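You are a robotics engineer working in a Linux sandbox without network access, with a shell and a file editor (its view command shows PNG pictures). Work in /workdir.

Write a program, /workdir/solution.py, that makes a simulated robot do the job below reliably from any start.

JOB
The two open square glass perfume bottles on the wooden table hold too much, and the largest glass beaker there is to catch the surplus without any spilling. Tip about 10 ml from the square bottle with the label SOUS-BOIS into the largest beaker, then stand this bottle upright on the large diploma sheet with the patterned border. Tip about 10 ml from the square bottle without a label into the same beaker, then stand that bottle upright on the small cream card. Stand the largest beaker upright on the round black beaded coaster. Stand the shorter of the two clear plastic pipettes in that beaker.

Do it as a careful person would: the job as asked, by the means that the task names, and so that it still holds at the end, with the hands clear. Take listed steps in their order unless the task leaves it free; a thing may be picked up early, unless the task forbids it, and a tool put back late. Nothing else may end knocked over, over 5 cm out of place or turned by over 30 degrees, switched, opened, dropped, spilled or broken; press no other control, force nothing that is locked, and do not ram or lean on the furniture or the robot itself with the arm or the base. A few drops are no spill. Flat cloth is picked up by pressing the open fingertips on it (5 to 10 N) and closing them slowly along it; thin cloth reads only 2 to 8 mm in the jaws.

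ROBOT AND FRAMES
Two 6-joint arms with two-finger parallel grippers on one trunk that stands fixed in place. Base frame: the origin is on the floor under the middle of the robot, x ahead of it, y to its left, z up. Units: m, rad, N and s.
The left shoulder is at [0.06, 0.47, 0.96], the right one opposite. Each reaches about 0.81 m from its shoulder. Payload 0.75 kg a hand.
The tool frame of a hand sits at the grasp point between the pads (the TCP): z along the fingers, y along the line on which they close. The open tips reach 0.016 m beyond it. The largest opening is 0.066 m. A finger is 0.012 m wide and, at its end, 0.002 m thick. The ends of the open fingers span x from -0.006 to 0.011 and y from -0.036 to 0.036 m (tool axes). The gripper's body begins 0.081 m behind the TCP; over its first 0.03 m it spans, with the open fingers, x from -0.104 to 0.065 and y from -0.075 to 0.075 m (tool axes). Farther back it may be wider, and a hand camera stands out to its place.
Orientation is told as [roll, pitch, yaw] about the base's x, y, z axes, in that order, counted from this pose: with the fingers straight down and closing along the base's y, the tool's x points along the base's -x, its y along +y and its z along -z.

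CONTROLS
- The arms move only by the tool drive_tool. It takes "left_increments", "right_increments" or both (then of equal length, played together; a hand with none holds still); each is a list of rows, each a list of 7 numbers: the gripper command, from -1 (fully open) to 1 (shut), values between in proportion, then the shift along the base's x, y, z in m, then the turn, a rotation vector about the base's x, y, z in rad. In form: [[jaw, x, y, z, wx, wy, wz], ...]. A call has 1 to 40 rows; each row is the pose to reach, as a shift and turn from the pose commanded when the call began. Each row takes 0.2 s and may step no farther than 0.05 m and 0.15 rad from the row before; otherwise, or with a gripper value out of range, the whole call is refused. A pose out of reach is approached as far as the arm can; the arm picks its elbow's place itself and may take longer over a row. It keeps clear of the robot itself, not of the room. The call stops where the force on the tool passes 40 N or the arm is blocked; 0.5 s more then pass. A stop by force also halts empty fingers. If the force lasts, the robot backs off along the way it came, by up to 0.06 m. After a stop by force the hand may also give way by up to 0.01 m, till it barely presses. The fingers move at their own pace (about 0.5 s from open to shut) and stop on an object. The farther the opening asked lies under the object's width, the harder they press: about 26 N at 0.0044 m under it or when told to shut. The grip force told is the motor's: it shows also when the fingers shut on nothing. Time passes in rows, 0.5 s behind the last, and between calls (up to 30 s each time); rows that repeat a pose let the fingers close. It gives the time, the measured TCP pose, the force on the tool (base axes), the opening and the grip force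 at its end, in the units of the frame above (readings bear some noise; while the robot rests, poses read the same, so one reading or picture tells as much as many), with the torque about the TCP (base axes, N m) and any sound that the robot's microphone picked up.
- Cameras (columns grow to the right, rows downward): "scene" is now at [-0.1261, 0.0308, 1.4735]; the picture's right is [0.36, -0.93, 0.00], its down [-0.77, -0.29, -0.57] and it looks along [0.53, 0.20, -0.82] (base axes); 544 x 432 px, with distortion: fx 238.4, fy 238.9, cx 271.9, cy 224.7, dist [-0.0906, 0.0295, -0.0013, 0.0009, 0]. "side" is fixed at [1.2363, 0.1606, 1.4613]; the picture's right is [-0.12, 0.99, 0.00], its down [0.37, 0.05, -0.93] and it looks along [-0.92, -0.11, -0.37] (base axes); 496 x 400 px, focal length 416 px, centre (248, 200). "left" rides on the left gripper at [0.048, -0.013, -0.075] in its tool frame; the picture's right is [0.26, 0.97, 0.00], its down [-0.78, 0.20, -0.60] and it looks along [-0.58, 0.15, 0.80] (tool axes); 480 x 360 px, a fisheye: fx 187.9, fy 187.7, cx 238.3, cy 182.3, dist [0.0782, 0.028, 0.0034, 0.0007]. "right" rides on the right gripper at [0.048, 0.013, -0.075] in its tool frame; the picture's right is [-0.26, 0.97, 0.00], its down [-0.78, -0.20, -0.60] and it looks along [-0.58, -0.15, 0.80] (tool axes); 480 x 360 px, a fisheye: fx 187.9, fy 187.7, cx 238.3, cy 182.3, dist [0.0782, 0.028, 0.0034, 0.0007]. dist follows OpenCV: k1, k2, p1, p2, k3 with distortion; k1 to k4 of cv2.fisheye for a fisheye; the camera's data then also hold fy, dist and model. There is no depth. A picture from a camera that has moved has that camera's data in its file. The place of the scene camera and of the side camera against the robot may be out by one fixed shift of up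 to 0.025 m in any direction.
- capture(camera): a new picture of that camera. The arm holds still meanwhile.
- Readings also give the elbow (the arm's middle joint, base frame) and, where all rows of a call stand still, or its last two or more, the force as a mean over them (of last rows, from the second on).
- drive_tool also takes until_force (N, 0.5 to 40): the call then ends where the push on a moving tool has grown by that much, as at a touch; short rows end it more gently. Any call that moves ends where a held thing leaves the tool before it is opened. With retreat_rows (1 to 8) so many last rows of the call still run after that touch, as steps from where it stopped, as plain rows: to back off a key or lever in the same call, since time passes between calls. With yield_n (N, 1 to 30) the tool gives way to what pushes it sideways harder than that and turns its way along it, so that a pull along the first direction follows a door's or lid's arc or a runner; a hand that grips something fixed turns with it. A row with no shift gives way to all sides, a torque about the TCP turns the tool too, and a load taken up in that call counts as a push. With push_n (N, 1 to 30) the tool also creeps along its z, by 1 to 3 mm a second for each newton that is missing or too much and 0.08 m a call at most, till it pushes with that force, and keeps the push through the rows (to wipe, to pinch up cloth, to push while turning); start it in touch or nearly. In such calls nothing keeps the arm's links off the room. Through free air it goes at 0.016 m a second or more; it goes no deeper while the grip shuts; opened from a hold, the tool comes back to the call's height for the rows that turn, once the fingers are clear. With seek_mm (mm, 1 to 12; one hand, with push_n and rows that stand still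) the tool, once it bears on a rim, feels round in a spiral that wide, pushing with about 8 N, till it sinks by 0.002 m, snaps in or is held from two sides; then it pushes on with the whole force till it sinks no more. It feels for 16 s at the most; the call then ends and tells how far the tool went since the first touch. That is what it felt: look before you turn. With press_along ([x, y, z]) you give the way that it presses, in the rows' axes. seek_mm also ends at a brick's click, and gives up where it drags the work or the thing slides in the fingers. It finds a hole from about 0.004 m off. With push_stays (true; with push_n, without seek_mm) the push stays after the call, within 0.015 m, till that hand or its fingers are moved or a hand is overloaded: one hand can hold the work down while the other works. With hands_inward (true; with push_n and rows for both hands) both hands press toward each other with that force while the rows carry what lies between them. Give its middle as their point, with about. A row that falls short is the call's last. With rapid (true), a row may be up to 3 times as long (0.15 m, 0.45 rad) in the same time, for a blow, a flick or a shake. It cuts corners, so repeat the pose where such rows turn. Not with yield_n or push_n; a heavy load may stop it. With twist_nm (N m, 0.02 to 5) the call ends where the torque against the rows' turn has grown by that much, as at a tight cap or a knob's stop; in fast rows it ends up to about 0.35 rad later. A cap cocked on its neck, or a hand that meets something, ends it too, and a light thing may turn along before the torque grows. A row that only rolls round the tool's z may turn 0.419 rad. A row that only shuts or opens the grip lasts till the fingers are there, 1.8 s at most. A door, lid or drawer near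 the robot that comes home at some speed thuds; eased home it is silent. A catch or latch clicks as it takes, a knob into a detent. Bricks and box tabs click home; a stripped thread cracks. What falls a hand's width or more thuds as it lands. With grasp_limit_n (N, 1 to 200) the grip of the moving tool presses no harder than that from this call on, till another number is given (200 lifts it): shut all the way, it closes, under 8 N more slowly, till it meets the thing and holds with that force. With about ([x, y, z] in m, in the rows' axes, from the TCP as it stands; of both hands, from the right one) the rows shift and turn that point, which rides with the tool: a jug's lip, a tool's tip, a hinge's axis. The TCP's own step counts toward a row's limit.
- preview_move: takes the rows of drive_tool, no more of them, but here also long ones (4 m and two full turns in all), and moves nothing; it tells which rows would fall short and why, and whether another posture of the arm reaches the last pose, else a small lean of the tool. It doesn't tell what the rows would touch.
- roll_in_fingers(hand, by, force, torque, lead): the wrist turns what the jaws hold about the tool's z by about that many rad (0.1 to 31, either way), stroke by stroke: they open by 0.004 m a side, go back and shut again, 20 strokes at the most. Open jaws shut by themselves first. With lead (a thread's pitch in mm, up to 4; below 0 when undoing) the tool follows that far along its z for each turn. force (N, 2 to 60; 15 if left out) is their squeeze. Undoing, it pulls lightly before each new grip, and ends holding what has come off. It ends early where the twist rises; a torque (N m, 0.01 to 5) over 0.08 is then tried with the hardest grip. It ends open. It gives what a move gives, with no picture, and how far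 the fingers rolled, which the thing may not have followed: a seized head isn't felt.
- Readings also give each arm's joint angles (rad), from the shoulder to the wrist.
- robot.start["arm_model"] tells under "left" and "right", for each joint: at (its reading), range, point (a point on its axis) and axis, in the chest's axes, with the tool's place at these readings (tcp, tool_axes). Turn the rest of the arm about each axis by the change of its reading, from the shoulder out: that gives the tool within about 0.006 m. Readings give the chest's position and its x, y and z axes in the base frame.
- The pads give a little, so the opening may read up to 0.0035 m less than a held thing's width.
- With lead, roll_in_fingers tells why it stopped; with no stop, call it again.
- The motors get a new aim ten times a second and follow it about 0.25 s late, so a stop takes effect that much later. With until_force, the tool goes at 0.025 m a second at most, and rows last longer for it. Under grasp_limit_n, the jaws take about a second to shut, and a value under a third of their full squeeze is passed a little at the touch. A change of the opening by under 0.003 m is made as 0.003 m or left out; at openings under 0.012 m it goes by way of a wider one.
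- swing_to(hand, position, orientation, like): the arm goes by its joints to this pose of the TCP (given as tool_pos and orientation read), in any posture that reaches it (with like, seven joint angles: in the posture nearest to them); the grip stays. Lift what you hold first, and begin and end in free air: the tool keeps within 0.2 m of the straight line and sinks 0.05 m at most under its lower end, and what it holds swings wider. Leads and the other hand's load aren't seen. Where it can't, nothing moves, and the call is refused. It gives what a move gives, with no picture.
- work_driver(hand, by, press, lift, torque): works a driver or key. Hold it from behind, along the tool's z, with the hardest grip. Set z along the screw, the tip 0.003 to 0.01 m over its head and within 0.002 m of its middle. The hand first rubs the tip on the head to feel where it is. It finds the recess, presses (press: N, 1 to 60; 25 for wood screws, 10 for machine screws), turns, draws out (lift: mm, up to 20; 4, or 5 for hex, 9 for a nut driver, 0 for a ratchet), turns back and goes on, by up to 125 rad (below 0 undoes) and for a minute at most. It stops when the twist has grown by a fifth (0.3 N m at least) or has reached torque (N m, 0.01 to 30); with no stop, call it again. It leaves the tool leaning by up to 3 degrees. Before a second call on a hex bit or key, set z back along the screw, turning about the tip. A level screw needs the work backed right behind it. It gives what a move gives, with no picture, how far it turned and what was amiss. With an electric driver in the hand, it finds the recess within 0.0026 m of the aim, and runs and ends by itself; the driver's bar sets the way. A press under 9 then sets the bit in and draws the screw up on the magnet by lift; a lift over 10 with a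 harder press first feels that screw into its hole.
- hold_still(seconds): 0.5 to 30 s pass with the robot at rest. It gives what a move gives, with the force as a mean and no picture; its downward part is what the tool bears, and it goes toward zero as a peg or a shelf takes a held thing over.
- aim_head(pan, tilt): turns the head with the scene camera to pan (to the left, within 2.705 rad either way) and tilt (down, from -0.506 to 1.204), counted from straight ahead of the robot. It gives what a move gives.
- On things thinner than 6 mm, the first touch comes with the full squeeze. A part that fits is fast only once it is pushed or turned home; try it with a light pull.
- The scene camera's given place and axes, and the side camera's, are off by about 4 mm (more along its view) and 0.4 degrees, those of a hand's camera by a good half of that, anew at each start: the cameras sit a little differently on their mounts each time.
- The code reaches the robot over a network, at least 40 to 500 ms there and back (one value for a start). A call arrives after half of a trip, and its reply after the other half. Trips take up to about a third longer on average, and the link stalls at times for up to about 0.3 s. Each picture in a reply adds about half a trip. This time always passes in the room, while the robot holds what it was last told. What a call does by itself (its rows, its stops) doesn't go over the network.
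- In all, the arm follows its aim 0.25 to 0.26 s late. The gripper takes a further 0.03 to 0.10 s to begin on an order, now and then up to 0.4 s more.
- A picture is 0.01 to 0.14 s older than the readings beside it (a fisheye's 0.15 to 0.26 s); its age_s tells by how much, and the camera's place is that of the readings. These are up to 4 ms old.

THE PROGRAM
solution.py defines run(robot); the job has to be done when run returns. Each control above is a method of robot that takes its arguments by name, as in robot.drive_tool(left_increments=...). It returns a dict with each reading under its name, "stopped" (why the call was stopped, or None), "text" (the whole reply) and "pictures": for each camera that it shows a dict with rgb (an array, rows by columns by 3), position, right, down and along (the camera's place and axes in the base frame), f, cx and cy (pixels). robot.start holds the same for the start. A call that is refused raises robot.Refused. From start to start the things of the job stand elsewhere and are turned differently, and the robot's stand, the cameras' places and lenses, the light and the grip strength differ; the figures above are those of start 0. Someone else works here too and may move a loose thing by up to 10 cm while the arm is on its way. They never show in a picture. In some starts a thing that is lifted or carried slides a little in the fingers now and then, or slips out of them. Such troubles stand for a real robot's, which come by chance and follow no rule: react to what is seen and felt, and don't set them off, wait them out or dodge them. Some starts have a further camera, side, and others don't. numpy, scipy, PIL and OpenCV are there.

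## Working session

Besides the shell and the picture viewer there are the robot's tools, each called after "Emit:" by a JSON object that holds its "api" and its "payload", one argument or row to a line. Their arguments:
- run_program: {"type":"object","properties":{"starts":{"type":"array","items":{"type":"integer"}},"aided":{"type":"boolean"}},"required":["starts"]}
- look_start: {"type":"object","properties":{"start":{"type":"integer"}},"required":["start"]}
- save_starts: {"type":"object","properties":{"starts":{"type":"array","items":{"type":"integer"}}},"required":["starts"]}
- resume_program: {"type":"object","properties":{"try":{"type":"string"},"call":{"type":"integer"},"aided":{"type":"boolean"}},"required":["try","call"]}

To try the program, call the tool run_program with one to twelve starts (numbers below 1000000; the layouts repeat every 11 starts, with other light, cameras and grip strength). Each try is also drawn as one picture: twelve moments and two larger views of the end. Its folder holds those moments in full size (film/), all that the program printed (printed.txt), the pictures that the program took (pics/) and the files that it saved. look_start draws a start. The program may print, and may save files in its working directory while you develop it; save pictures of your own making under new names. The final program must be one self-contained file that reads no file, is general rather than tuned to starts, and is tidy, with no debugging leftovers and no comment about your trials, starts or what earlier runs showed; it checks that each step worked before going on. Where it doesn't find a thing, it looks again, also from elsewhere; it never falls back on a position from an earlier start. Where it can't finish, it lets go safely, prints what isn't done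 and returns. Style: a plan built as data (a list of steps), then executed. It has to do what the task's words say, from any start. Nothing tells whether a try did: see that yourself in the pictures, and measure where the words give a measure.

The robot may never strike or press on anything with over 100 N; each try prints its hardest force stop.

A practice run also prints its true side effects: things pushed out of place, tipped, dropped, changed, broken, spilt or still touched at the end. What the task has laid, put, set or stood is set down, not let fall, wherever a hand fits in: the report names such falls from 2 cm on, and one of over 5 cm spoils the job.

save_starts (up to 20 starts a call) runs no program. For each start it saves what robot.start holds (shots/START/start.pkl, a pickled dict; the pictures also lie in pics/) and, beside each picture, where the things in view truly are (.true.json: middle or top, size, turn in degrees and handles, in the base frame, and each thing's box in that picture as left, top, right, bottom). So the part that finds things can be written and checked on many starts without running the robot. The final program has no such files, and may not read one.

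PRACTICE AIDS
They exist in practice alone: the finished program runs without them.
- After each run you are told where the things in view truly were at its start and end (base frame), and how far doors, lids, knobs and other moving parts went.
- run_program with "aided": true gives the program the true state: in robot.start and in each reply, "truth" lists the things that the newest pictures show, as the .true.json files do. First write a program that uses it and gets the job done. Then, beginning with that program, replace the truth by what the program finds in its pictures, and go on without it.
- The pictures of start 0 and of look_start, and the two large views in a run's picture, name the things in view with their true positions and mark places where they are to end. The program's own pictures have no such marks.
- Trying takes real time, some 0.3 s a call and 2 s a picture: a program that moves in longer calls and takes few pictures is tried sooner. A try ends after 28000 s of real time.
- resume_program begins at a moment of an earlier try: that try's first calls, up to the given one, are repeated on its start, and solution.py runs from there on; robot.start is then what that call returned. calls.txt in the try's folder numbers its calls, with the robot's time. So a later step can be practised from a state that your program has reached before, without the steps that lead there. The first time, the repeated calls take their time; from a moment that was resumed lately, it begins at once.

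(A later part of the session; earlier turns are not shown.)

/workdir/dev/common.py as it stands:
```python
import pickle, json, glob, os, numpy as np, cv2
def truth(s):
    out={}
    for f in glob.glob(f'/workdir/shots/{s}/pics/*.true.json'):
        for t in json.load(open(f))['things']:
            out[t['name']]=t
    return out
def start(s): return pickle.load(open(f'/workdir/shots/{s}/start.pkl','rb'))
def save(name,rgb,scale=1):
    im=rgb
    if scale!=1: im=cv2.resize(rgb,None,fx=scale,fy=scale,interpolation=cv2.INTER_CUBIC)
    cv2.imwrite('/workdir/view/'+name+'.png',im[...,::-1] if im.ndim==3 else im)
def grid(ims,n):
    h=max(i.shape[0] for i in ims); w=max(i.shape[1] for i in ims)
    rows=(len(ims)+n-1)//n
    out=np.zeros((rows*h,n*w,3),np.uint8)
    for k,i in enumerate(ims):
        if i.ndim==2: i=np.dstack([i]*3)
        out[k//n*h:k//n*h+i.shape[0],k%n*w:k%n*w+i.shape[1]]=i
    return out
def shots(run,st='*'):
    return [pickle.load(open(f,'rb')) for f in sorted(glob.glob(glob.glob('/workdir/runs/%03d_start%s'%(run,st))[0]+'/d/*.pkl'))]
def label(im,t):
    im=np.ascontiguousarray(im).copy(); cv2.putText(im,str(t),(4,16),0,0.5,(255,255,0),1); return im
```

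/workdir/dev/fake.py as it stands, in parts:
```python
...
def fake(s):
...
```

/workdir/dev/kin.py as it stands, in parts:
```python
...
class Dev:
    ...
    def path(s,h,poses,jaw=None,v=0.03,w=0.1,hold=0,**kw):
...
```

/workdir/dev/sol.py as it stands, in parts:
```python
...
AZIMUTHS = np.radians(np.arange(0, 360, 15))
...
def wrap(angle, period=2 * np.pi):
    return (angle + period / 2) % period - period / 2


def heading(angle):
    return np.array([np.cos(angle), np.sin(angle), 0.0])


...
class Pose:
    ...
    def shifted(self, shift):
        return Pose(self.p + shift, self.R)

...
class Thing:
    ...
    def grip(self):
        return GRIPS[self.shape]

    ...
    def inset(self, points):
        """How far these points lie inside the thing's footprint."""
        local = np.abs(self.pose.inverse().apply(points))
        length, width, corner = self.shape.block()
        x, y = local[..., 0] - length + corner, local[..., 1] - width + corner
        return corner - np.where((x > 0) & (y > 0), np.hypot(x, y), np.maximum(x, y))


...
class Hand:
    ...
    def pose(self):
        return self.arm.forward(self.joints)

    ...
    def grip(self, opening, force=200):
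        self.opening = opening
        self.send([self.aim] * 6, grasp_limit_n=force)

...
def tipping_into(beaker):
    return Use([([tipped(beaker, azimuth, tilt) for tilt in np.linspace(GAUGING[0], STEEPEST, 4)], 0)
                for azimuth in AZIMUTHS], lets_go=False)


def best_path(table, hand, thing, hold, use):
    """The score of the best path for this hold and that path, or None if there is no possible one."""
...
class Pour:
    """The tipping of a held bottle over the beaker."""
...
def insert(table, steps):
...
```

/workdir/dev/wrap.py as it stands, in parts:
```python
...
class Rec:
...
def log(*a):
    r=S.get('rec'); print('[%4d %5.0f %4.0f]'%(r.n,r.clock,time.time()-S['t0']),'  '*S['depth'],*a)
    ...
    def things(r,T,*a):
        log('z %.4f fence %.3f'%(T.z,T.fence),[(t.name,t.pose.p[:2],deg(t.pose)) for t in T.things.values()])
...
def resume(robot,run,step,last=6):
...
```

```bash
cd /workdir/src; cat p80_skills.py p90_run.py; cat ../dev/wrap.py
```

```text
# ---------------------------------------------------------------- skills

def read_labels(table, labelled, plain):
    """Give each of the two bottles the right one of their places, by the label that one of them bears."""
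    faces = [(bottle, side) for bottle in (labelled, plain) for side in (1, -1)]

    def middle(bottle, side):
        return bottle.pose.apply([0, side * 0.017, 0.029])

    def clarity(eye, bottle, side):
        sight = eye - middle(bottle, side)
        return side * bottle.pose.R[:, 1] @ sight / (sight @ sight)

    def likeness(face):
        return max([label_likeness(view, face[0].pose, face[1]) for view in table.views
                    if clarity(view.pose.p, *face) > 1.3], default=0)

    for slopes in (0.7, 0.9, 1.1, 2.15, 2.45), (1.0, 1.2, 2.0, 2.2):
        for face in sorted(faces, key=likeness, reverse=True):
            if likeness(max(faces, key=likeness)) > 0.65:
                break
            options = [(hand, pose) for hand in table.hands
                       for pose in table.viewpoints(hand, middle(*face), (0.18, 0.22, 0.26), slopes)]
            if options:
                hand, pose = max(options, key=lambda option: clarity((option[1] @ option[0].arm.mount).p, *face))
                table.go(hand, pose)
                table.views.append(table.look(hand))
    best = max(faces, key=likeness)
    if likeness(best) < 0.5:
        table.find(labelled)
        table.find(plain)
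        raise Trouble("neither bottle shows a label")
    if best[0] is plain:
        labelled.pose, plain.pose = plain.pose, labelled.pose


def take(table, thing, uses):
    """Pick the thing up with the hand and the hold that serve the uses best."""
    options = []
    for hand in table.hands:
        space = Space(table, hand, thing.grip.opening, touching=[thing])
        for hold, liking in thing.grip.holds:
            for ease, pose in grasps(space, thing, thing.pose, hold):
                options.append((ease + liking + worth(table, hand, thing, hold, uses), hand, hold, pose))
    if not options:
        raise Trouble(f"no hand can take the {thing.name}")
    _, hand, hold, pose = max(options, key=lambda option: option[0])
    tool = pose @ hold
    before = tool.backed(thing.grip.back)
    table.inspect(hand, thing.pose.p + thing.shape.level * UP, before)
    hand.grip(thing.grip.opening)
    table.go(hand, before)
    hand.settle(before)
    hand.slide(tool)
    hand.settle(tool, 0.0025, touching=True)
    error = tool.inverse() @ hand.pose
    hand.grip(0, thing.grip.force)
    if not hand.feels(thing):
        raise Trouble(f"the fingers have missed the {thing.name}")
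    hand.load, hand.hold = thing, hold @ small_pose(np.r_[error.p, rotvec(error.R)] * [1, 0, 1, 0, 1, 0])
    hand.slide(tool.shifted(LIFT * UP))
    return hand


def set_down(table, hand, use):
    """Lower the held thing till it is borne, let it go and draw back."""
    thing = hand.load
    found = best_path(table, hand, thing, hand.hold, use)
    if not found:
        raise Trouble(f"there is no place for the {thing.name}")
    above, rest = found[1]
    table.inspect(hand, np.r_[rest.p[:2], table.z + 0.02], above @ hand.hold)
    table.go(hand, above @ hand.hold)
    hand.settle(above @ hand.hold, 0.004)
    goal = rest @ hand.hold
    hand.lower(goal)
    thing.pose = rest.shifted((hand.pose.p - goal.p) * [1, 1, 0])
    hand.load = None
    hand.grip(thing.grip.opening)
    hand.slide(goal.backed(thing.grip.back))


def put_away(table, thing):
    """If the thing is held, set it down on the bare table."""
    if table.holder(thing):
        set_down(table, table.holder(thing), relaying(table, thing, []))


def hold_for(table, thing, uses):
    """The hand that holds the thing fit for the first use, after setting it down and taking it anew if need be."""
    for _ in range(3):
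        hand = table.holder(thing) or take(table, thing, uses)
        if best_path(table, hand, thing, hand.hold, uses[0]):
            return hand
        set_down(table, hand, relaying(table, thing, uses))
    raise Trouble(f"the {thing.name} can't be held as the step needs")


def tilt_leaving(millilitres):
    """The tilt at which a bottle runs dry with this much left in it."""
    return np.radians(95 + (29.3 - millilitres) / 0.89)


class Pour:
    """The tipping of a held bottle over the beaker."""

    def __init__(self, table, hand, beaker):
        self.table, self.hand, self.beaker, self.views = table, hand, beaker, []
        _, path = best_path(table, hand, hand.load, hand.hold, tipping_into(beaker))
        self.azimuth, self.mouth = bearing(path[0].R[:, 1]) - np.pi / 2, beaker.pose.p + BEAKER.level * UP

    def tool(self, tilt):
        return tipped(self.beaker, self.azimuth, tilt) @ self.hand.hold

    def arrive(self):
        self.table.inspect(self.hand, self.mouth, self.tool(GAUGING[0]))
        self.table.go(self.hand, self.tool(GAUGING[0]))

    def sweep(self, tilt, pace=0.5):
        now = np.arccos((self.hand.pose @ self.hand.hold.inverse()).R[2, 2])
        self.hand.follow([self.hand.posture(self.tool(angle)) for angle in np.linspace(now, tilt, 9)[1:]], pace)

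    def gauge(self):
        """Read anew how the bottle is held, and give the ml that it holds."""
        self.views = []
        for tilt in GAUGING:
            self.sweep(tilt)
            self.views.append(self.table.look(self.hand))
        bottle = HeldBottle(self.views, self.hand.arm.lens())
        _, self.hand.hold = bottle.hold(self.hand.hold)
        return np.median([bottle.millilitres(view, self.hand.hold) for view in self.views])

    def tip(self, tilt):
        """With the beaker seen in its place, tilt the bottle this far, let it run dry there and right it."""
        if not self.table.verify(self.mouth, 0, self.views + [self.table.look_down()]):
            self.table.go(self.hand, self.tool(GAUGING[0]))
        if self.table.space(self.hand).ease([self.tool(angle) for angle in np.linspace(GAUGING[0], tilt, 4)]) < -0.2:
            raise Trouble(f"the {self.hand.load.name} can't be tipped far enough")
        try:
            self.sweep(tilt, 0.3)
            self.hand.wait(3)
        finally:
            self.sweep(GAUGING[0], 0.6)

    def dose(self, millilitres):
        """Pour till the bottle holds this much less than at first, erring on the low side and topping up."""
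        bottle, left, bias = self.hand.load, self.gauge(), 0.4
        bottle.filled = bottle.filled or left
        wanted = bottle.filled - millilitres
        for _ in range(4):
            if left < wanted + 1.1:
                return
            hold = self.hand.hold
            self.tip(min(tilt_leaving(wanted + bias), STEEPEST))
            left = self.gauge()
            if np.linalg.norm(self.hand.hold.p - hold.p) < 0.003:
                bias -= 0.8 * min(left - wanted, 4)
        if left > wanted + 2:
            raise Trouble(f"too little has come out of the {bottle.name}")


# ---------------------------------------------------------------- the job

@dataclass(frozen=True)
class Step:
    action: str
    thing: str = "table"
    target: str = ""
    millilitres: float = 0


THINGS = {"diploma": DIPLOMA, "card": CARD, "coaster": COASTER, "long pipette": LONG_PIPETTE,
          "short pipette": SHORT_PIPETTE, "beaker": BEAKER, "labelled bottle": BOTTLE, "plain bottle": BOTTLE}

PLAN = [
    Step("survey"),
    Step("tell apart", "labelled bottle", "plain bottle"),
    Step("pour", "labelled bottle", "beaker", millilitres=10),
    Step("stand", "labelled bottle", "diploma"),
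    Step("pour", "plain bottle", "beaker", millilitres=10),
    Step("stand", "plain bottle", "card"),
    Step("stand", "beaker", "coaster"),
    Step("insert", "short pipette", "beaker"),
]

USES = {"pour": lambda thing, target: tipping_into(target), "stand": standing_on,
        "insert": lambda thing, target: leaning_in(target)}


def parties(table, step):
    return table.things[step.thing], table.things[step.target]


def uses_in(table, steps):
    """What the first step and the later ones do with the first step's thing."""
    return [USES[step.action](*parties(table, step)) for step in steps if step.thing == steps[0].thing]


def survey(table, steps):
    table.survey()


def tell_apart(table, steps):
    read_labels(table, *parties(table, steps[0]))


def pour(table, steps):
    bottle, beaker = parties(table, steps[0])
    if not pouring_ease(table, bottle, beaker):
        put_away(table, bottle)
        use = within_reach(table, beaker, bottle)
        set_down(table, hold_for(table, beaker, [use]), use)
    tipping = Pour(table, hold_for(table, bottle, uses_in(table, steps)), beaker)
    tipping.arrive()
    tipping.dose(steps[0].millilitres)


def stand(table, steps):
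    thing, support = parties(table, steps[0])
    if table.holder(thing) or support.inset(thing.pose.p) < min(support.shape.block()[1] - 0.012, 0.045):
        uses = uses_in(table, steps)
        hand = hold_for(table, thing, uses)
        set_down(table, hand, uses[0])
        table.inspect(hand, thing.pose.p + thing.shape.level * UP, hand.pose)


def insert(table, steps):
    pipette, beaker = parties(table, steps[0])
    hand = min(table.hands, key=lambda hand: np.linalg.norm(hand.pose.p - beaker.pose.p))
    if pipette.upright:
        uses = uses_in(table, steps)
        hand = hold_for(table, pipette, uses)
        set_down(table, hand, uses[0])
    table.inspect(hand, beaker.pose.p + 0.12 * UP, hand.pose)


ACTIONS = {"survey": survey, "tell apart": tell_apart, "pour": pour, "stand": stand, "insert": insert}


def recover(table):
    """After trouble: note what has left the fingers, and lift the hands off the table."""
    for hand in table.hands:
        hand.wait(0.5)
        if hand.load and not hand.feels(hand.load):
            hand.load.pose = standing((hand.pose @ hand.hold.inverse()).p, table.z, bearing(hand.load.pose.R[:, 0]))
            hand.load = None
        if not hand.load and hand.opening == 0:
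            hand.grip(0.052)
        if table.z and table.space(hand).height(hand.pose) < 0.03:
            hand.slide(hand.pose.shifted(LIFT * UP) if hand.load else hand.pose.backed(0.055))


def attempt(table, action, *arguments, attempts=7):
    """Do the action, if need be several times over, and tell whether it has worked."""
    for count in range(attempts):
        try:
            if count:
                recover(table)
            action(table, *arguments)
            return True
        except (Trouble, table.robot.Refused) as trouble:
            print(f"Setback: {trouble}.")
    return False


def withdraw(table):
    """Put down whatever is still held, and take the hands away."""
    for thing in table.things.values():
        put_away(table, thing)
    for hand in table.hands:
        table.park(hand)


def run(robot):
    table = Table(robot, [Thing(name, shape) for name, shape in THINGS.items()])
    steps = list(PLAN)
    while steps and attempt(table, ACTIONS[steps[0].action], steps):
        steps.pop(0)
    attempt(table, withdraw, attempts=3)
    for step in steps:
        print("Not done:", step.action, step.thing, "->", step.target)
"""Development wrapper: logs calls, pictures, truth and checkpoints."""
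import sol, pickle, os, sys, time, traceback, copy, numpy as np
from sol import *
np.set_printoptions(precision=3,suppress=True,linewidth=200)
NAMES={'diploma':'diploma card','card':'scent test card','coaster':'beaded black coaster','long pipette':'long plastic pipette','short pipette':'short plastic pipette','beaker':'large glass beaker','labelled bottle':'Sous-Bois perfume bottle','plain bottle':'unlabelled perfume bottle'}
class Rec:
    def __init__(s,robot,n=0): s.r=robot; s.start=robot.start; s.Refused=robot.Refused; s.n=n; s.truth={}; s.clock=0; s.last=None
    def __getattr__(s,name):
        if name.startswith('__'): raise AttributeError(name)
        f=getattr(s.r,name)
        def g(**k):
            rep=f(**k); s.n+=1; s.clock=rep.get('clock',s.clock); s.last=rep
            if name=='capture': s.truth={t['name']:t for t in rep.get('truth') or []}
            if rep.get('stopped'): log('STOPPED',rep['stopped'],rep['text'][:400])
            return rep
        return g
S=dict(t0=time.time(),pic=0,depth=0)
def log(*a):
    r=S.get('rec'); print('[%4d %5.0f %4.0f]'%(r.n,r.clock,time.time()-S['t0']),'  '*S['depth'],*a)
def deg(p): return round(float(np.degrees(bearing(p.R[:,0]))))
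def short(a):
    if isinstance(a,Thing): return a.name
    if isinstance(a,Hand): return a.side
    if isinstance(a,(float,np.floating)): return '%.3f'%a
    if isinstance(a,(int,str)): return str(a)
    if isinstance(a,list) and a and isinstance(a[0],Thing): return str([t.name for t in a])
    return ''
def traced(owner,name,after=None):
    f=getattr(owner,name)
    def g(*a,**k):
        log(name,*filter(None,map(short,a))); S['depth']+=1
        try:
            r=f(*a,**k)
            if after: after(r,*a)
            return r
        except Trouble as e: log('Trouble',e); raise
        finally: S['depth']-=1
    setattr(owner,name,g)
    if owner is sol and name in sol.ACTIONS: sol.ACTIONS[name]=g
def keep(view,tag,hand=None,**more):
    T=S['table']; n=S['pic']; S['pic']+=1
    d=dict(rgb=view.rgb,free=np.packbits(view.free),told=view.told,pose=view.pose,focal=view.focal,centre=view.centre,dist=view.dist,fisheye=view.fisheye,tag=tag,call=S['rec'].n,truth=S['rec'].truth,z=T.z,
           things={k:t.pose for k,t in T.things.items()},**more)
    if hand: d.update(side=hand.side,tool=hand.pose,lens=hand.arm.lens(),hold=hand.hold,load=hand.load and hand.load.name,gap=hand.gap)
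    pickle.dump(d,open('v/%03d.pkl'%n,'wb')); return n
def held_error(hand):
    t=S['rec'].truth.get(NAMES[hand.load.name])
    if not t: return ''
    P=hand.pose@hand.hold.inverse(); pip=hand.load.shape is SHORT_PIPETTE
    c=P.apply([0,0,0.006 if pip else hand.load.shape.height/2])
    return 'held err %s tilt %.1f true %s yaw %d true %s gap %.4f'%(np.round((np.array(t['centre'])-c)*1000,0),np.degrees(np.arccos(np.clip(-P.R[2,0] if pip else P.R[2,2],-1,1))),t['tilt'],deg(P),t['yaw'],hand.gap)
def install():
    os.makedirs('v',exist_ok=True); os.makedirs('ck',exist_ok=True)
    look,down,pres=Table.look,Table.look_down,sol.presence
    def look2(T,hand):
        v=look(T,hand)
        if T.grain:
            n=keep(v,S.get('tag','')or sys._getframe(1).f_code.co_name,hand); log('look',n,hand.side,hand.pose.p,held_error(hand) if hand.load else '')
        return v
    def down2(T):
        v=down(T); keep(v,'head'); return v
    def pres2(shape,views,pose):
        r=pres(shape,views,pose); name=[t.name for t in S['table'].things.values() if t.pose is pose]
        t=S['rec'].truth.get(NAMES[name[0]]) if name else None
        log('presence',name,'fit %.2f share %.2f'%r,'off',t and np.round((np.array(t['centre'])-pose.p)[:2]*1000)); return r
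    Table.look,Table.look_down,sol.presence=look2,down2,pres2
    def things(r,T,*a):
        log('z %.4f fence %.3f'%(T.z,T.fence),[(t.name,t.pose.p[:2],deg(t.pose)) for t in T.things.values()])
    traced(Table,'survey',things); traced(sol,'read_labels',things); traced(Table,'find',things)
    traced(sol,'take',lambda h,*a:log('took with',h.side,'pitch %.0f'%np.degrees(np.arctan2(-h.hold.R[2,2],-h.hold.R[2,0])),'gap',h.gap,h.hold.p))
    traced(sol,'set_down',lambda r,T,h,u:log('set',[(t.name,t.pose.p,deg(t.pose)) for t in T.things.values() if t.shape in GRIPS]))
    traced(Pour,'tip')
    hb,ml=HeldBottle.hold,HeldBottle.millilitres
    def hb2(b,h0):
        f,h=hb(b,h0); m=h0@h.inverse(); c=0.0355*UP; log('hold fit %.2f change'%f,np.round(np.r_[(m.apply(c)-c)*1000,np.degrees(rotvec(m.R))],1),'ml',np.round([ml(b,v,h) for v in b.views],1)); return f,h
    HeldBottle.hold=hb2
    for n in ('pour','stand','insert','recover','relaying','within_reach'): traced(sol,n)
    slide=Hand.slide
    def slide2(h,pose,*a,**k):
        slide(h,pose,*a,**k); e=h.pose.offset_from(pose); log('slide',h.side,k.get('touching',''),np.round(e[:3]*1000,1),np.round(np.degrees(e[3:]),1),'F',np.round(S['rec'].last[h.side+'_ft_force']))
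    Hand.slide=slide2
    co=sol.attempt
    def co2(T,action,*a,**k):
        if a and len(a[0])<len(PLAN): checkpoint('step%d'%(len(PLAN)-len(a[0])-2)); log('STEP',a[0][0])
        return co(T,action,*a,**k)
    sol.attempt=co2
    dose=Pour.dose; gauge=Pour.gauge
    def gauge2(p):
        r=gauge(p); log('GAUGE %.1f'%r,p.hand.load.name,'poured %.1f'%((p.hand.load.filled or r)-r)); return r
    Pour.gauge=gauge2
    wait=Hand.wait
    def wait2(h,s):
        wait(h,s)
        if h.load and s>1: log('reached %.1f'%np.degrees(np.arccos((h.pose@h.hold.inverse()).R[2,2])))
    Hand.wait=wait2
    init=Table.__init__
    def init2(T,*a): init(T,*a); S['table']=T
    Table.__init__=init2
def checkpoint(name):
    T=S['table']
    d=dict(call=S['rec'].n,attrs={k:v for k,v in vars(T).items() if k not in('robot','things','hands','views')},
        things={n:{k:v for k,v in vars(t).items() if k!='shape'} for n,t in T.things.items()},
        hands=[{k:(v.name if k=='load' and v else v) for k,v in vars(h).items() if k!='robot'} for h in T.hands])
    pickle.dump(d,open('ck/%s.pkl'%name,'wb')); log('checkpoint',name,'call',d['call'])
def restore(path,rec):
    d=pickle.load(open(path,'rb')); T=Table.__new__(Table); vars(T).update(d['attrs']); T.robot=rec; rec.n=d['call']; T.views=[]
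    T.things={n:Thing(n,THINGS[n]) for n in THINGS}
    for n,t in T.things.items(): vars(t).update(d['things'][n])
    T.hands=[]
    for a in d['hands']:
        h=Hand.__new__(Hand); vars(h).update(a); h.robot=rec; h.load=a['load'] and T.things[a['load']]; T.hands.append(h)
    S['table']=T; return T
def begin(robot):
    sys.stdout=open('log.txt','w',buffering=1); S['rec']=Rec(robot); S['t0']=time.time(); install(); return S['rec']
def run(robot):
    try: sol.run(begin(robot))
    except Exception: traceback.print_exc(file=sys.stdout)
    log('end')
def resume(robot,run,step,last=6):
    try:
        T=restore('/workdir/runs/%s/ck/step%d.pkl'%(run,step),begin(robot))
        for k in range(step+2,last+2):
            if not sol.attempt(T,sol.ACTIONS[PLAN[k].action],PLAN[k:]): break
        sol.attempt(T,sol.withdraw)
    except Exception: traceback.print_exc(file=sys.stdout)
    log('end')
```

```bash
cd /workdir/dev; cat fake.py; echo -----; cat t_plan4.py; echo ----; cat build.py; echo ---; cat exp4.py; echo ---; cat edit.py; echo; ls ../runs
```

```text
from sol import *
import sol
from common import *
np.set_printoptions(precision=3,suppress=True,linewidth=200)
NAMES={'diploma':'diploma card','card':'scent test card','coaster':'beaded black coaster','long':'long plastic pipette','pipette':'short plastic pipette','beaker':'large glass beaker','A':'Sous-Bois perfume bottle','B':'unlabelled perfume bottle'}
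SH={'diploma':DIPLOMA,'card':CARD,'coaster':COASTER,'long':LONG_PIPETTE,'pipette':SHORT_PIPETTE,'beaker':BEAKER,'A':BOTTLE,'B':BOTTLE}
class R0: pass
def fake(s):
    r=R0(); r.start=start(s); tr=truth(s)
    T=Table(r,[Thing(n,SH[n]) for n in SH]); T.z=0.94
    for n,t in T.things.items():
        k=tr.get(NAMES[n])
        if k is None: t.pose=standing([2,2],0.94,0); continue
        yaw=np.radians(k['yaw'])
        if n=='pipette': yaw=0
        if n=='long': yaw=np.pi/2
        t.pose=standing(k['centre'],0.94,yaw)
    T.fence=T.things['card'].pose.p[0]+0.09
    return T
-----
from fake import *
import time
T0,z,arms,V,L,grain=pickle.load(open('/workdir/runs/007_start3/survey.pkl','rb'))
T=fake(3); T.grain=grain; th=T.things
T.top=cv2.medianBlur(np.uint8(np.any([t.inset(grain.grid[::2,::2])>-0.01 for t in th.values()],0)|(grain.agreement>2)),15)
t0=time.time(); P=bare_places(T,th['A']); print(len(P),time.time()-t0)
im=cv2.applyColorMap(np.uint8(np.clip(grain.agreement*20+T.top*100,0,255)),cv2.COLORMAP_VIRIDIS)[...,::-1].copy()
for p in P: cv2.circle(im,(int((p[1]-grain.low[1])/0.002),int((p[0]-grain.low[0])/0.002)),2,(255,0,0),-1)
save('a',im,2.5)
t0=time.time(); U=relaying(T,th['A'],[standing_on(th['A'],th['diploma'])]); print(len(U.paths),time.time()-t0)
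for hold,_ in th['A'].grip.holds:
    b=best_path(T,T.hands[1],th['A'],hold,U); print(b and (b[0],b[1][1].p),time.time()-t0)
t0=time.time(); U=within_reach(T,th['beaker'],th['A']); print(len(U.paths),time.time()-t0)
----
import glob,sys
src=''.join(open(f).read() for f in sorted(glob.glob('/workdir/src/p*.py')))
open('/workdir/dev/sol.py','w').write(src)
---
from wrap import *
import wrap
def series(T,hand,beaker,seq):
    P=Pour(T,hand,beaker); P.arrive(); P.gauge(GAUGING); log('checkpoint gauge'); 
    for deg,sec in seq:
        poses=[P.tool(a) for a in np.linspace(1.3,np.radians(deg),6)]
        e=T.space(hand).ease(poses); log('ease',e)
        if e<0: break
        P.tip(np.radians(deg),sec); S['tag']='pouring %d'%deg; T.look(hand); S['tag']=''
        P.gauge(GAUGING[::-1])
    P.leave()
def spill_place(T,hand,beaker):
    for d,a in itertools.product((0.08,0.1,0.13),AZIMUTHS):
        b=replace(beaker,pose=beaker.pose.shifted(d*heading(a)))
        if b.pose.p[0]>T.window[0][0]+0.15 and all(t.inset(b.pose.p)<-0.03 for t in T.things.values() if t.shape.height>0.03 and t is not hand.load) and best_path(T,hand,hand.load,hand.hold,tipping_into(b,1.9)): return b
def go(robot,run,step,seq,spill=False):
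    def dose(T,hand,beaker,ml): series(T,hand,spill_place(T,hand,beaker) if spill else beaker,seq)
    sol.dose=dose
    resume(robot,run,step,step+2)
---
def sub(path, old, new, count=1):
    path='/workdir/src/'+path if not path.startswith('/') else path
    s=open(path).read()
    assert s.count(old)>=1, (path, old)
    open(path,'w').write(s.replace(old,new,count))
def cut(path, a, b, new):
    path='/workdir/src/'+path
    s=open(path).read(); i=s.index(a); j=s.index(b,i) if b else len(s)
    open(path,'w').write(s[:i]+new+s[j:])

002_start0
003_start0
004_start0
005_start0
005_start1
005_start6
005_start8
006_start0
007_start2
007_start3
007_start5
007_start9
008_start0
008_start2
008_start3
009_start3
```

```bash
cd /workdir/dev; export OMP_NUM_THREADS=1 OPENBLAS_NUM_THREADS=1; python build.py; python -m pyflakes sol.py 2>&1 | head; cat > t_plan5.py <<'E'
from fake import *
import time
for s in range(11):
    T=fake(s); th=T.things; out=[]
    for st in (1.83,1.88,1.92,1.96):
        sol.STEEPEST=st
        use=tipping_into(th['beaker'])
        r=[]
        for hand in T.hands:
            for hold,_ in th['A'].grip.holds:
                b=best_path(T,hand,th['A'],hold,use)
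                if b: r.append('%s%d:%.2f'%(hand.side[0],round(np.degrees(np.arctan2(-hold.R[2,2],-hold.R[2,0]))),b[0]))
        print(s,st,' '.join(r))
E
time python t_plan5.py
```

```text
python3.13: No module named pyflakes
0 1.83 l65:0.27 l70:0.63
0 1.88 l65:0.04 l70:0.63
0 1.92 l65:0.04 l70:0.37
0 1.96 l65:0.04 l70:0.11
1 1.83 r35:0.65 r40:0.65 r45:0.65 r50:0.65 r55:0.65 r60:0.65 r65:0.65 r70:0.65
1 1.88 r35:0.65 r40:0.65 r45:0.65 r50:0.65 r55:0.65 r60:0.65 r65:0.65 r70:0.63
1 1.92 r35:0.62 r40:0.62 r45:0.62 r50:0.62 r55:0.62 r60:0.62 r65:0.62 r70:0.37
1 1.96 r35:0.64 r40:0.64 r45:0.64 r50:0.64 r55:0.64 r60:0.64 r65:0.64 r70:0.11
2 1.83 r35:0.65 r40:0.65 r45:0.65 r50:0.65 r55:0.65 r60:0.65 r65:0.63 r70:0.63
2 1.88 r35:0.65 r40:0.65 r45:0.65 r50:0.65 r55:0.65 r60:0.63 r65:0.63 r70:0.61
2 1.92 r35:0.62 r40:0.62 r45:0.62 r50:0.62 r55:0.62 r60:0.62 r65:0.62 r70:0.37
2 1.96 r35:0.64 r40:0.64 r45:0.64 r50:0.64 r55:0.63 r60:0.63 r65:0.61 r70:0.11
3 1.83 r35:0.65 r40:0.65 r45:0.65 r50:0.65 r55:0.65 r60:0.65 r65:0.65 r70:0.65
3 1.88 r35:0.65 r40:0.65 r45:0.65 r50:0.65 r55:0.65 r60:0.65 r65:0.65 r70:0.63
3 1.92 r35:0.62 r40:0.62 r45:0.62 r50:0.62 r55:0.62 r60:0.62 r65:0.62 r70:0.37
3 1.96 r35:0.64 r40:0.64 r45:0.64 r50:0.64 r55:0.64 r60:0.64 r65:0.64 r70:0.11
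4 1.83 l65:0.27 l70:0.63
4 1.88 l65:0.03 l70:0.63
4 1.92 l65:0.03 l70:0.37
4 1.96 l65:0.03 l70:0.11
5 1.83 r35:0.08 r50:0.49 r55:0.65 r60:0.65 r65:0.65 r70:0.65
5 1.88 r35:0.08 r50:0.49 r55:0.65 r60:0.65 r65:0.65 r70:0.63
5 1.92 r35:0.08 r50:0.49 r55:0.62 r60:0.62 r65:0.62 r70:0.37
5 1.96 r35:0.08 r50:0.49 r55:0.64 r60:0.64 r65:0.64 r70:0.11
6 1.83 r35:0.65 r40:0.65 r45:0.65 r50:0.65 r55:0.65 r60:0.65 r65:0.65 r70:0.65
6 1.88 r35:0.65 r40:0.65 r45:0.65 r50:0.65 r55:0.65 r60:0.65 r65:0.65 r70:0.63
6 1.92 r35:0.62 r40:0.62 r45:0.62 r50:0.62 r55:0.62 r60:0.62 r65:0.62 r70:0.37
6 1.96 r35:0.64 r40:0.64 r45:0.64 r50:0.64 r55:0.64 r60:0.64 r65:0.63 r70:0.11
7 1.83 r35:0.65 r40:0.65 r45:0.65 r50:0.65 r55:0.65 r60:0.65 r65:0.65 r70:0.65
7 1.88 r35:0.65 r40:0.65 r45:0.65 r50:0.65 r55:0.65 r60:0.65 r65:0.65 r70:0.63
7 1.92 r35:0.62 r40:0.62 r45:0.62 r50:0.62 r55:0.62 r60:0.62 r65:0.62 r70:0.37
7 1.96 r35:0.64 r40:0.64 r45:0.64 r50:0.64 r55:0.64 r60:0.64 r65:0.64 r70:0.11
8 1.83 l70:0.37 r70:0.45
8 1.88 r70:0.30
8 1.92 r70:0.30
8 1.96 r70:0.11
9 1.83 l70:0.37 r70:0.44
9 1.88 r70:0.31
9 1.92 r70:0.31
9 1.96 r70:0.11
10 1.83 l70:0.37 r70:0.45
10 1.88 r70:0.31
10 1.92 r70:0.31
10 1.96 r70:0.11
real	0m8.945s
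user	0m8.319s
sys	0m0.368s
```

```bash
cd /workdir; cat > solution.py <<'E'
import sys; sys.path.insert(0,'/workdir/dev')
import wrap
def run(robot): wrap.resume(robot,'008_start3',0,1)
E
```

```text
(no output)
```

Emit:
{"api": "resume_program", "payload": {
  "try": "008_start3",
  "call": 39,
  "aided": true
}}

```text
start 3: the program ran to its end; ended at 240 s after 44 calls; force stops 0; side effects: none; picture: runs/010_start3/film.png
truly, at the start (base frame, m): Sous-Bois perfume bottle middle [0.339, 0.031, 0.975], turned -178.0 degrees; large glass beaker middle [0.377, -0.2, 0.988], turned -90.0 degrees; diploma card middle [0.357, 0.212, 0.94], turned -178.0 degrees; unlabelled perfume bottle middle [0.45, 0.062, 0.975], turned 12.0 degrees; scent test card middle [0.47, -0.09, 0.94], turned -90.0 degrees; beaded black coaster middle [0.341, -0.069, 0.951], turned -85.0 degrees; short plastic pipette middle [0.392, -0.249, 0.945], turned -90.0 degrees; perfume bottle cap middle [0.3, 0.35, 0.952], turned -90.0 degrees; long plastic pipette middle [0.475, 0.296, 0.947], turned -177.0 degrees; small glass funnel middle [0.556, 0.167, 0.985], turned -90.0 degrees
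truly, at the end (base frame, m): Sous-Bois perfume bottle middle [0.322, 0.066, 0.975], turned -150.0 degrees; large glass beaker middle [0.377, -0.2, 0.988], turned -90.0 degrees; diploma card middle [0.357, 0.212, 0.94], turned -178.0 degrees; unlabelled perfume bottle middle [0.45, 0.062, 0.975], turned 12.0 degrees; scent test card middle [0.47, -0.09, 0.94], turned -90.0 degrees; beaded black coaster middle [0.341, -0.069, 0.951], turned -85.0 degrees; short plastic pipette middle [0.392, -0.249, 0.945], turned -90.0 degrees; perfume bottle cap middle [0.3, 0.35, 0.952], turned -90.0 degrees; long plastic pipette middle [0.475, 0.296, 0.947], turned -177.0 degrees; small glass funnel middle [0.556, 0.167, 0.985], turned -90.0 degrees
```

```bash
cd /workdir/runs; d=$(ls -d 0* | tail -1); echo $d; cut -c1-200 $d/log.txt
```

```text
010_start3
[  39     0    0]  checkpoint step0 call 39
[  39     0    0]  STEP Step(action='pour', thing='labelled bottle', target='beaker', millilitres=10)
[  39     0    0]  pour
[  39     0    0]    take labelled bottle
[  41   124   17]      look 0 right [0.307 0.014 1.103] 
[  42   124   19]      presence ['diploma'] fit 0.87 share 0.99 off [ 4. -1.]
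[  42   124   19]      presence ['card'] fit 0.90 share 1.00 off [ 2. -2.]
[  42   124   19]      presence ['coaster'] fit 0.81 share 1.00 off [ 2. -1.]
[  42   124   20]      presence ['long pipette'] fit 0.66 share 0.93 off [5. 8.]
[  42   124   20]      presence ['labelled bottle'] fit 0.59 share 1.00 off [ 2. -1.]
[  42   124   20]      presence ['plain bottle'] fit 0.45 share 1.00 off [ 1. -2.]
[  45   131   32]      slide right False [ 0.2 -0.  -0.8] [-0.4 -0.1  0.1] F [ -3. -15.  -4.]
[  46   134   38]      slide right  [-0.6 -1.8  0.5] [ 0.2  0.2 -0.2] F [ -4. -14.   0.]
[  48   139   49]      slide right  [  0.7   2.2 -12.1] [-0.7  0.4  0.1] F [ 1. -2. -9.]
[  48   139   49]      took with right pitch 35 gap 0.0332 [-0.001  0.     0.038]
[  52   161  112]    look 2 right [ 0.299 -0.135  1.143] held err [ 2. -2.  2.] tilt 51.2 true 51 yaw -150 true 30.0 gap 0.0332
[  53   161  116]    presence ['card'] fit 0.83 share 1.00 off [ 2. -2.]
[  53   161  116]    presence ['coaster'] fit 0.81 share 1.00 off [ 2. -1.]
[  53   161  116]    presence ['short pipette'] fit 0.68 share 0.93 off [ 2. -1.]
[  53   161  116]    presence ['beaker'] fit 0.63 share 0.93 off [ 0. -1.]
[  56   168  134]    look 4 right [ 0.406 -0.2    1.094] held err [ 1. -3.  2.] tilt 51.1 true 51 yaw -180 true 0.0 gap 0.0332
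[  58   170  142]    look 5 right [ 0.408 -0.197  1.093] held err [ 0. -4.  1.] tilt 55.3 true 55 yaw -180 true 0.0 gap 0.0332
[  60   172  151]    look 6 right [ 0.407 -0.201  1.094] held err [ 1. -3.  1.] tilt 61.2 true 61 yaw 180 true 0.0 gap 0.0332
[  60   172  152]    hold fit 0.73 change [-0.6 -1.   0.  -0.3 -0.1 -0. ] ml [32.  32.  32.7]
[  60   172  152]    GAUGE 32.0 labelled bottle poured 0.0
[  60   172  152]    tip 1.793
[  61   172  158]      presence ['beaker'] fit 0.42 share 1.00 off [ 0. -1.]
[  63   185  230]      reached 102.1
[  66   190  265]    look 8 right [ 0.407 -0.2    1.095] held err [ 0. -4.  1.] tilt 51.0 true 51 yaw -180 true 0.0 gap 0.0332
[  68   192  272]    look 9 right [ 0.407 -0.2    1.092] held err [ 0. -4.  1.] tilt 55.4 true 56 yaw -180 true 0.0 gap 0.0332
[  70   195  282]    look 10 right [ 0.407 -0.201  1.094] held err [-1. -4.  1.] tilt 61.1 true 61 yaw -179 true 0.0 gap 0.0332
[  70   195  283]    hold fit 0.75 change [ 0.  -0.1  0.  -0.  -0.2 -0.2] ml [21.7 22.7 23.1]
[  70   195  283]    GAUGE 22.7 labelled bottle poured 9.3
[  70   195  283]  relaying labelled bottle
[  70   195  285]  set_down right
[  73   215  341]    look 11 right [ 0.284 -0.056  1.113] held err [ 2. -1.  1.] tilt 26.4 true 27 yaw 1 true -179.0 gap 0.0332
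[  74   215  343]    presence ['diploma'] fit 0.87 share 1.00 off [ 4. -1.]
[  74   215  343]    presence ['card'] fit 0.00 share 0.00 off [ 2. -2.]
[  74   215  343]    presence ['coaster'] fit 0.88 share 0.60 off [ 2. -1.]
[  74   215  344]    presence ['long pipette'] fit 0.60 share 1.00 off [5. 8.]
[  74   215  344]    presence ['plain bottle'] fit 0.34 share 0.53 off [ 1. -2.]
[  76   223  362]    slide right True [-0.4 -0.1 -0.3] [-0.2  0.1  0.3] F [0. 3. 5.]
[  77   224  365]    slide right True [-0.2  0.2  0.1] [-0.2  0.1  0.2] F [1. 3. 5.]
[  78   226  369]    slide right True [-0.1  0.2 -0.4] [-0.2  0.1  0.2] F [2. 4. 5.]
[  79   227  371]    slide right True [-0.   0.2  0.5] [-0.2  0.1  0.1] F [1. 3. 3.]
[  80   228  374]    slide right True [0.2 0.7 5.4] [ 0.1 -0.5  0.4] F [0. 3. 9.]
[  82   233  392]    slide right  [-0.2  2.3 -3.5] [-0.5 -0.   0.6] F [ 4. 16. -3.]
[  82   233  392]    set [('short pipette', array([ 0.39 , -0.248,  0.939]), 0), ('beaker', array([ 0.377, -0.199,  0.939]), -91), ('labelled bottle', array([0.32 , 0.068, 0.939]), 30), ('plain bottle
[  83   240  412]  end
```

```bash
cd /workdir; cat > dev/exp5.py <<'E'
from wrap import *
import wrap
def spill_place(T,hand,beaker):
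    for d,a in itertools.product((0.08,0.1,0.13),AZIMUTHS):
        b=replace(beaker,pose=beaker.pose.shifted(d*heading(a)))
        if b.pose.p[0]>T.window[0][0]+0.15 and all(t.inset(b.pose.p)<-0.03 for t in T.things.values() if t.shape.height>0.03 and t is not hand.load) and best_path(T,hand,hand.load,hand.hold,tipping_into(b)): return b
def go(robot,run,step):
    init=Pour.__init__
    def init2(p,T,hand,beaker):
        b=spill_place(T,hand,beaker); log('spill at',b.pose.p); init(p,T,hand,b); T.verify=lambda *a:True
    Pour.__init__=init2
    sol.withdraw=lambda T:None
    resume(robot,run,step,step+1)
E
cat > solution.py <<'E'
import sys; sys.path.insert(0,'/workdir/dev')
import exp5
def run(robot): exp5.go(robot,'008_start3',0)
E
```

```text
(no output)
```

Emit:
{"api": "resume_program", "payload": {
  "try": "008_start3",
  "call": 39,
  "aided": true
}}

```text
start 3: the program ran to its end; ended at 191 s after 33 calls; force stops 0; side effects: flacon show tipped; spilled 9 ml or g; flacon show is still touched; something was spilt; picture: runs/011_start3/film.png
truly, at the start (base frame, m): Sous-Bois perfume bottle middle [0.339, 0.031, 0.975], turned -178.0 degrees; large glass beaker middle [0.377, -0.2, 0.988], turned -90.0 degrees; diploma card middle [0.357, 0.212, 0.94], turned -178.0 degrees; unlabelled perfume bottle middle [0.45, 0.062, 0.975], turned 12.0 degrees; scent test card middle [0.47, -0.09, 0.94], turned -90.0 degrees; beaded black coaster middle [0.341, -0.069, 0.951], turned -85.0 degrees; short plastic pipette middle [0.392, -0.249, 0.945], turned -90.0 degrees; perfume bottle cap middle [0.3, 0.35, 0.952], turned -90.0 degrees; long plastic pipette middle [0.475, 0.296, 0.947], turned -177.0 degrees; small glass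 funnel middle [0.556, 0.167, 0.985], turned -90.0 degrees
truly, at the end (base frame, m): Sous-Bois perfume bottle middle [0.462, -0.193, 1.091], turned -59.0 degrees; large glass beaker middle [0.377, -0.2, 0.988], turned -90.0 degrees; diploma card middle [0.357, 0.212, 0.94], turned -178.0 degrees; unlabelled perfume bottle middle [0.45, 0.062, 0.975], turned 12.0 degrees; scent test card middle [0.47, -0.09, 0.94], turned -90.0 degrees; beaded black coaster middle [0.341, -0.069, 0.951], turned -85.0 degrees; short plastic pipette middle [0.392, -0.249, 0.945], turned -90.0 degrees; long glass funnel middle [0.615, -0.151, 1.043], turned -90.0 degrees; small glass funnel middle [0.625, -0.089, 0.985], turned -90.0 degrees; perfume bottle cap middle [0.3, 0.35, 0.952], turned -90.0 degrees; glass beaker middle [0.685, -0.123, 0.977], turned -80.0 degrees; long plastic pipette middle [0.475, 0.296, 0.947], turned -177.0 degrees; plastic measuring cylinder middle [0.735, -0.09, 1.04], turned 90.0 degrees; small measuring cylinder middle [0.785, -0.133, 1.004], turned 30.0 degrees; glass measuring cylinder middle [0.835, -0.11, 1.07], turned 96.0 degrees; small glass funnel middle [0.556, 0.167, 0.985], turned -90.0 degrees
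```

```bash
cd /workdir/runs; d=$(ls -d 0* | tail -1); echo $d; grep -E "GAUGE|hold fit|reached|tip|spill|Trou|Error|File" $d/log.txt | cut -c1-200; tail -5 $d/printed.txt
```

```text
011_start3
[  51   144   49]    spill at [ 0.446 -0.159  0.939]
[  62   168  114]    hold fit 0.66 change [ 0.1 -1.2 -0.  -0.1 -0.1  0.1] ml [32.2 32.  32.4]
[  62   168  114]    GAUGE 32.2 labelled bottle poured 0.0
[  62   168  114]    tip 1.789
[  65   180  170]      reached 102.0
[  72   190  221]    hold fit 0.68 change [-0.1 -0.1  0.1  0.  -0.1 -0. ] ml [21.3 22.4 23.4]
[  72   190  221]    GAUGE 22.4 labelled bottle poured 9.8
```

```bash
cd /workdir; sed -i "s/008_start3/008_start0/" solution.py
```

```text
(no output)
```

Emit:
{"api": "resume_program", "payload": {
  "try": "008_start0",
  "call": 39,
  "aided": true
}}

```text
start 0: the program ran to its end; ended at 184 s after 30 calls; force stops 0; side effects: flacon show tipped; spilled 10 ml or g; flacon show is still touched; something was spilt; picture: runs/012_start0/film.png
truly, at the start (base frame, m): Sous-Bois perfume bottle middle [0.328, 0.284, 0.975], turned -48.0 degrees; large glass beaker middle [0.427, 0.05, 0.988], turned -90.0 degrees; diploma card middle [0.407, 0.462, 0.94], turned -178.0 degrees; unlabelled perfume bottle middle [0.416, 0.338, 0.975], turned 0.0 degrees; scent test card middle [0.52, 0.16, 0.94], turned -90.0 degrees; beaded black coaster middle [0.394, 0.17, 0.951], turned -176.0 degrees; short plastic pipette middle [0.442, 0.001, 0.945], turned -90.0 degrees; perfume bottle cap middle [0.35, 0.6, 0.952], turned -90.0 degrees; long plastic pipette middle [0.525, 0.546, 0.947], turned -177.0 degrees; small glass funnel middle [0.606, 0.417, 0.985], turned -90.0 degrees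; long glass funnel middle [0.675, 0.413, 1.045], turned -90.0 degrees
truly, at the end (base frame, m): Sous-Bois perfume bottle middle [0.47, 0.085, 1.093], turned 87.0 degrees; large glass beaker middle [0.427, 0.05, 0.988], turned -90.0 degrees; diploma card middle [0.407, 0.462, 0.94], turned -178.0 degrees; unlabelled perfume bottle middle [0.416, 0.338, 0.975], turned 0.0 degrees; scent test card middle [0.52, 0.16, 0.94], turned -90.0 degrees; beaded black coaster middle [0.394, 0.17, 0.951], turned -176.0 degrees; short plastic pipette middle [0.442, 0.001, 0.945], turned -90.0 degrees; long glass funnel middle [0.665, 0.099, 1.043], turned -90.0 degrees; small glass funnel middle [0.675, 0.161, 0.985], turned -90.0 degrees; glass beaker middle [0.735, 0.127, 0.977], turned -80.0 degrees; plastic measuring cylinder middle [0.785, 0.16, 1.04], turned 90.0 degrees; small measuring cylinder middle [0.835, 0.117, 1.004], turned 30.0 degrees; small glass funnel middle [0.606, 0.417, 0.985], turned -90.0 degrees; long glass funnel middle [0.675, 0.413, 1.045], turned -90.0 degrees; glass measuring cylinder middle [0.885, 0.14, 1.07], turned 96.0 degrees
```

```bash
cd /workdir/runs; d=$(ls -d 0* | tail -1); echo $d; grep -E "GAUGE|hold fit|reached|tip|spill|Trou|Error|File|took|look" $d/log.txt | cut -c1-200; tail -5 $d/printed.txt
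```

```text
012_start0
[  42   127   19]      look 0 left [0.312 0.321 1.104] 
[  48   140   44]      took with left pitch 70 gap 0.0338 [-0.001  0.     0.037]
[  48   140   44]    spill at [0.47  0.124 0.94 ]
[  51   151   78]    look 2 left [0.393 0.206 1.116] held err [-1. -5.  1.] tilt 31.8 true 32 yaw 76 true 73.0 gap 0.0338
[  55   157   98]    look 4 left [0.47  0.093 1.091] held err [-1. -6.  1.] tilt 50.8 true 51 yaw 91 true 87.0 gap 0.0338
[  57   159  106]    look 5 left [0.471 0.092 1.091] held err [-1. -5.  0.] tilt 55.8 true 56 yaw 90 true 87.0 gap 0.0338
[  59   161  115]    look 6 left [0.47  0.092 1.094] held err [-1. -6.  1.] tilt 60.8 true 61 yaw 90 true 86.0 gap 0.0338
[  59   161  116]    hold fit 0.62 change [ 0.3  0.8  0.3  0.2  0.2 -0.5] ml [32.  31.2 30.3]
[  59   161  116]    GAUGE 31.2 labelled bottle poured 0.0
[  59   161  116]    tip 1.809
[  62   173  188]      reached 103.2
[  65   179  229]    look 8 left [0.471 0.092 1.092] held err [-0. -6.  1.] tilt 50.4 true 50 yaw 91 true 88.0 gap 0.0338
[  67   181  238]    look 9 left [0.471 0.093 1.091] held err [ 0. -6.  1.] tilt 55.6 true 55 yaw 90 true 88.0 gap 0.0338
[  69   184  249]    look 10 left [0.471 0.091 1.094] held err [ 0. -5.  1.] tilt 60.9 true 60 yaw 90 true 87.0 gap 0.0338
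[  69   184  250]    hold fit 0.63 change [-0.  -0.1  0.1  0.1  0.2 -0.4] ml [19.2 18.9 18.4]
[  69   184  250]    GAUGE 18.9 labelled bottle poured 12.3
```

```bash
cd /workdir/dev; cat t_strip.py; cat vs.py; cat t_show.py; cat common.py
```

```text
from t_held5 import *
def strip(v,h,lens):
    x,y=np.mgrid[-0.032:0.03:0.00025,0.016:-0.016:-0.00025]
    im=sample(v.rgb,v.pixels((h@lens).inverse().apply(np.stack([x,y,np.full_like(x,0.0095)],-1))),cv2.INTER_CUBIC)
    c=np.log(np.float32(im)+8); g=blur(c[...,1]-0.6*c[...,0]-0.4*c[...,2],1.5)
    im=np.uint8(np.clip((im-im.mean())*1.8+128,0,255))
    for z in range(-30,30,10): im[int((z+32)*4),:8]=(255,0,0)
    return im,np.uint8(np.clip((g-np.median(g))*2500+128,0,255))
if __name__=='__main__':
  ims=[];gs=[];h=None
  for (b,tag),V in triples(sys.argv[1]):
    if tag!='gauge': continue
    H=HeldBottle(V,V[0].d['lens']); f,h=H.hold(h or V[0].d['hold'])
    for v in V:
        a,g=strip(v,h,H.lens); r=int((H.shore(v,h)+0.032)*4000); a[r,-20:]=(255,0,255)
        ims.append(label(a,'%d %.0f'%(v.n,np.degrees(np.arccos((v.d['tool']@h.inverse()).R[2,2]))))); gs.append(g)
  idx=[0,1,2,9,10,11,12,13,14,15,16,17,18,19,20,21,22,23,24,25,26,3,4,5]
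  ims=[ims[i] for i in idx]; gs=[gs[i] for i in idx]
  save('a',grid(ims[:12]+gs[:12]+ims[12:]+gs[12:],12))
from sol import *
from common import *
np.set_printoptions(precision=3,suppress=True,linewidth=200)
NAMES={'diploma':'diploma card','card':'scent test card','coaster':'beaded black coaster','long pipette':'long plastic pipette','short pipette':'short plastic pipette','beaker':'large glass beaker','labelled bottle':'Sous-Bois perfume bottle','plain bottle':'unlabelled perfume bottle'}
def load(run,n):
    d=pickle.load(open('/workdir/runs/%s/v/%03d.pkl'%(run,n),'rb'))
    v=View(dict(rgb=d['rgb'],position=d['told'].p,right=d['told'].R[:,0],down=d['told'].R[:,1],along=d['told'].R[:,2],f=d['focal'][0],fy=d['focal'][1],cx=d['centre'][0],cy=d['centre'][1],dist=d['dist'],model='fisheye' if d['fisheye'] else None))
    v.open=v.free.copy()
    v.pose=d['pose']; v.free=np.unpackbits(d['free'])[:v.free.size].reshape(v.free.shape); v.d=d; v.n=n; v.run=run; v.tag=d['tag']
    return v
def every(run): return [load(run,int(os.path.basename(f)[:3])) for f in sorted(glob.glob('/workdir/runs/%s/v/*.pkl'%run))]
from vs import *
def lines(H,hold):
    eye=hold@H.lens; L=[silhouette(H.BODY,eye,110),silhouette(H.COLLAR,eye,44),*H.CREASES]
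    return H.views[0].pixels(eye.inverse().apply(np.concatenate(L)))
def show(H,holds,k=3,raw=None):
    base=np.dstack([np.uint8(np.clip(np.hypot(*blur(H.edges,0.8).transpose(2,0,1))*280,0,255))]*3) if raw is None else raw
    im=cv2.resize(base,None,fx=k,fy=k,interpolation=cv2.INTER_CUBIC)
    for h,c in zip(holds,((255,0,0),(0,255,0))):
        for p in lines(H,h): cv2.circle(im,(int(p[0]*k+1),int(p[1]*k+1)),2,c,-1)
    return im[45*k:285*k,150*k:320*k]
if __name__=='__main__':
    V=[load('009_start3',n) for n in (4,5,6)]; H=HeldBottle(V,V[0].d['lens']); h0=V[0].d['hold']
    f,h=H.hold(h0); f0,h1=H.polish(h0,np.array([1.2, 1, 0.7, 8, 5, 12]) / 1000, np.full(6, 0.004)); print(f,f0)
    ims=[show(H,[h1]),show(H,[h]),show(H,[])]+[show(H,[],raw=v.rgb) for v in V]
    save('a',grid(ims,3))
import pickle, json, glob, os, numpy as np, cv2
def truth(s):
    out={}
    for f in glob.glob(f'/workdir/shots/{s}/pics/*.true.json'):
        for t in json.load(open(f))['things']:
            out[t['name']]=t
    return out
def start(s): return pickle.load(open(f'/workdir/shots/{s}/start.pkl','rb'))
def save(name,rgb,scale=1):
    im=rgb
    if scale!=1: im=cv2.resize(rgb,None,fx=scale,fy=scale,interpolation=cv2.INTER_CUBIC)
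    cv2.imwrite('/workdir/view/'+name+'.png',im[...,::-1] if im.ndim==3 else im)
def grid(ims,n):
    h=max(i.shape[0] for i in ims); w=max(i.shape[1] for i in ims)
    rows=(len(ims)+n-1)//n
    out=np.zeros((rows*h,n*w,3),np.uint8)
    for k,i in enumerate(ims):
        if i.ndim==2: i=np.dstack([i]*3)
        out[k//n*h:k//n*h+i.shape[0],k%n*w:k%n*w+i.shape[1]]=i
    return out
def shots(run,st='*'):
    return [pickle.load(open(f,'rb')) for f in sorted(glob.glob(glob.glob('/workdir/runs/%03d_start%s'%(run,st))[0]+'/d/*.pkl'))]
def label(im,t):
    im=np.ascontiguousarray(im).copy(); cv2.putText(im,str(t),(4,16),0,0.5,(255,255,0),1); return im
```

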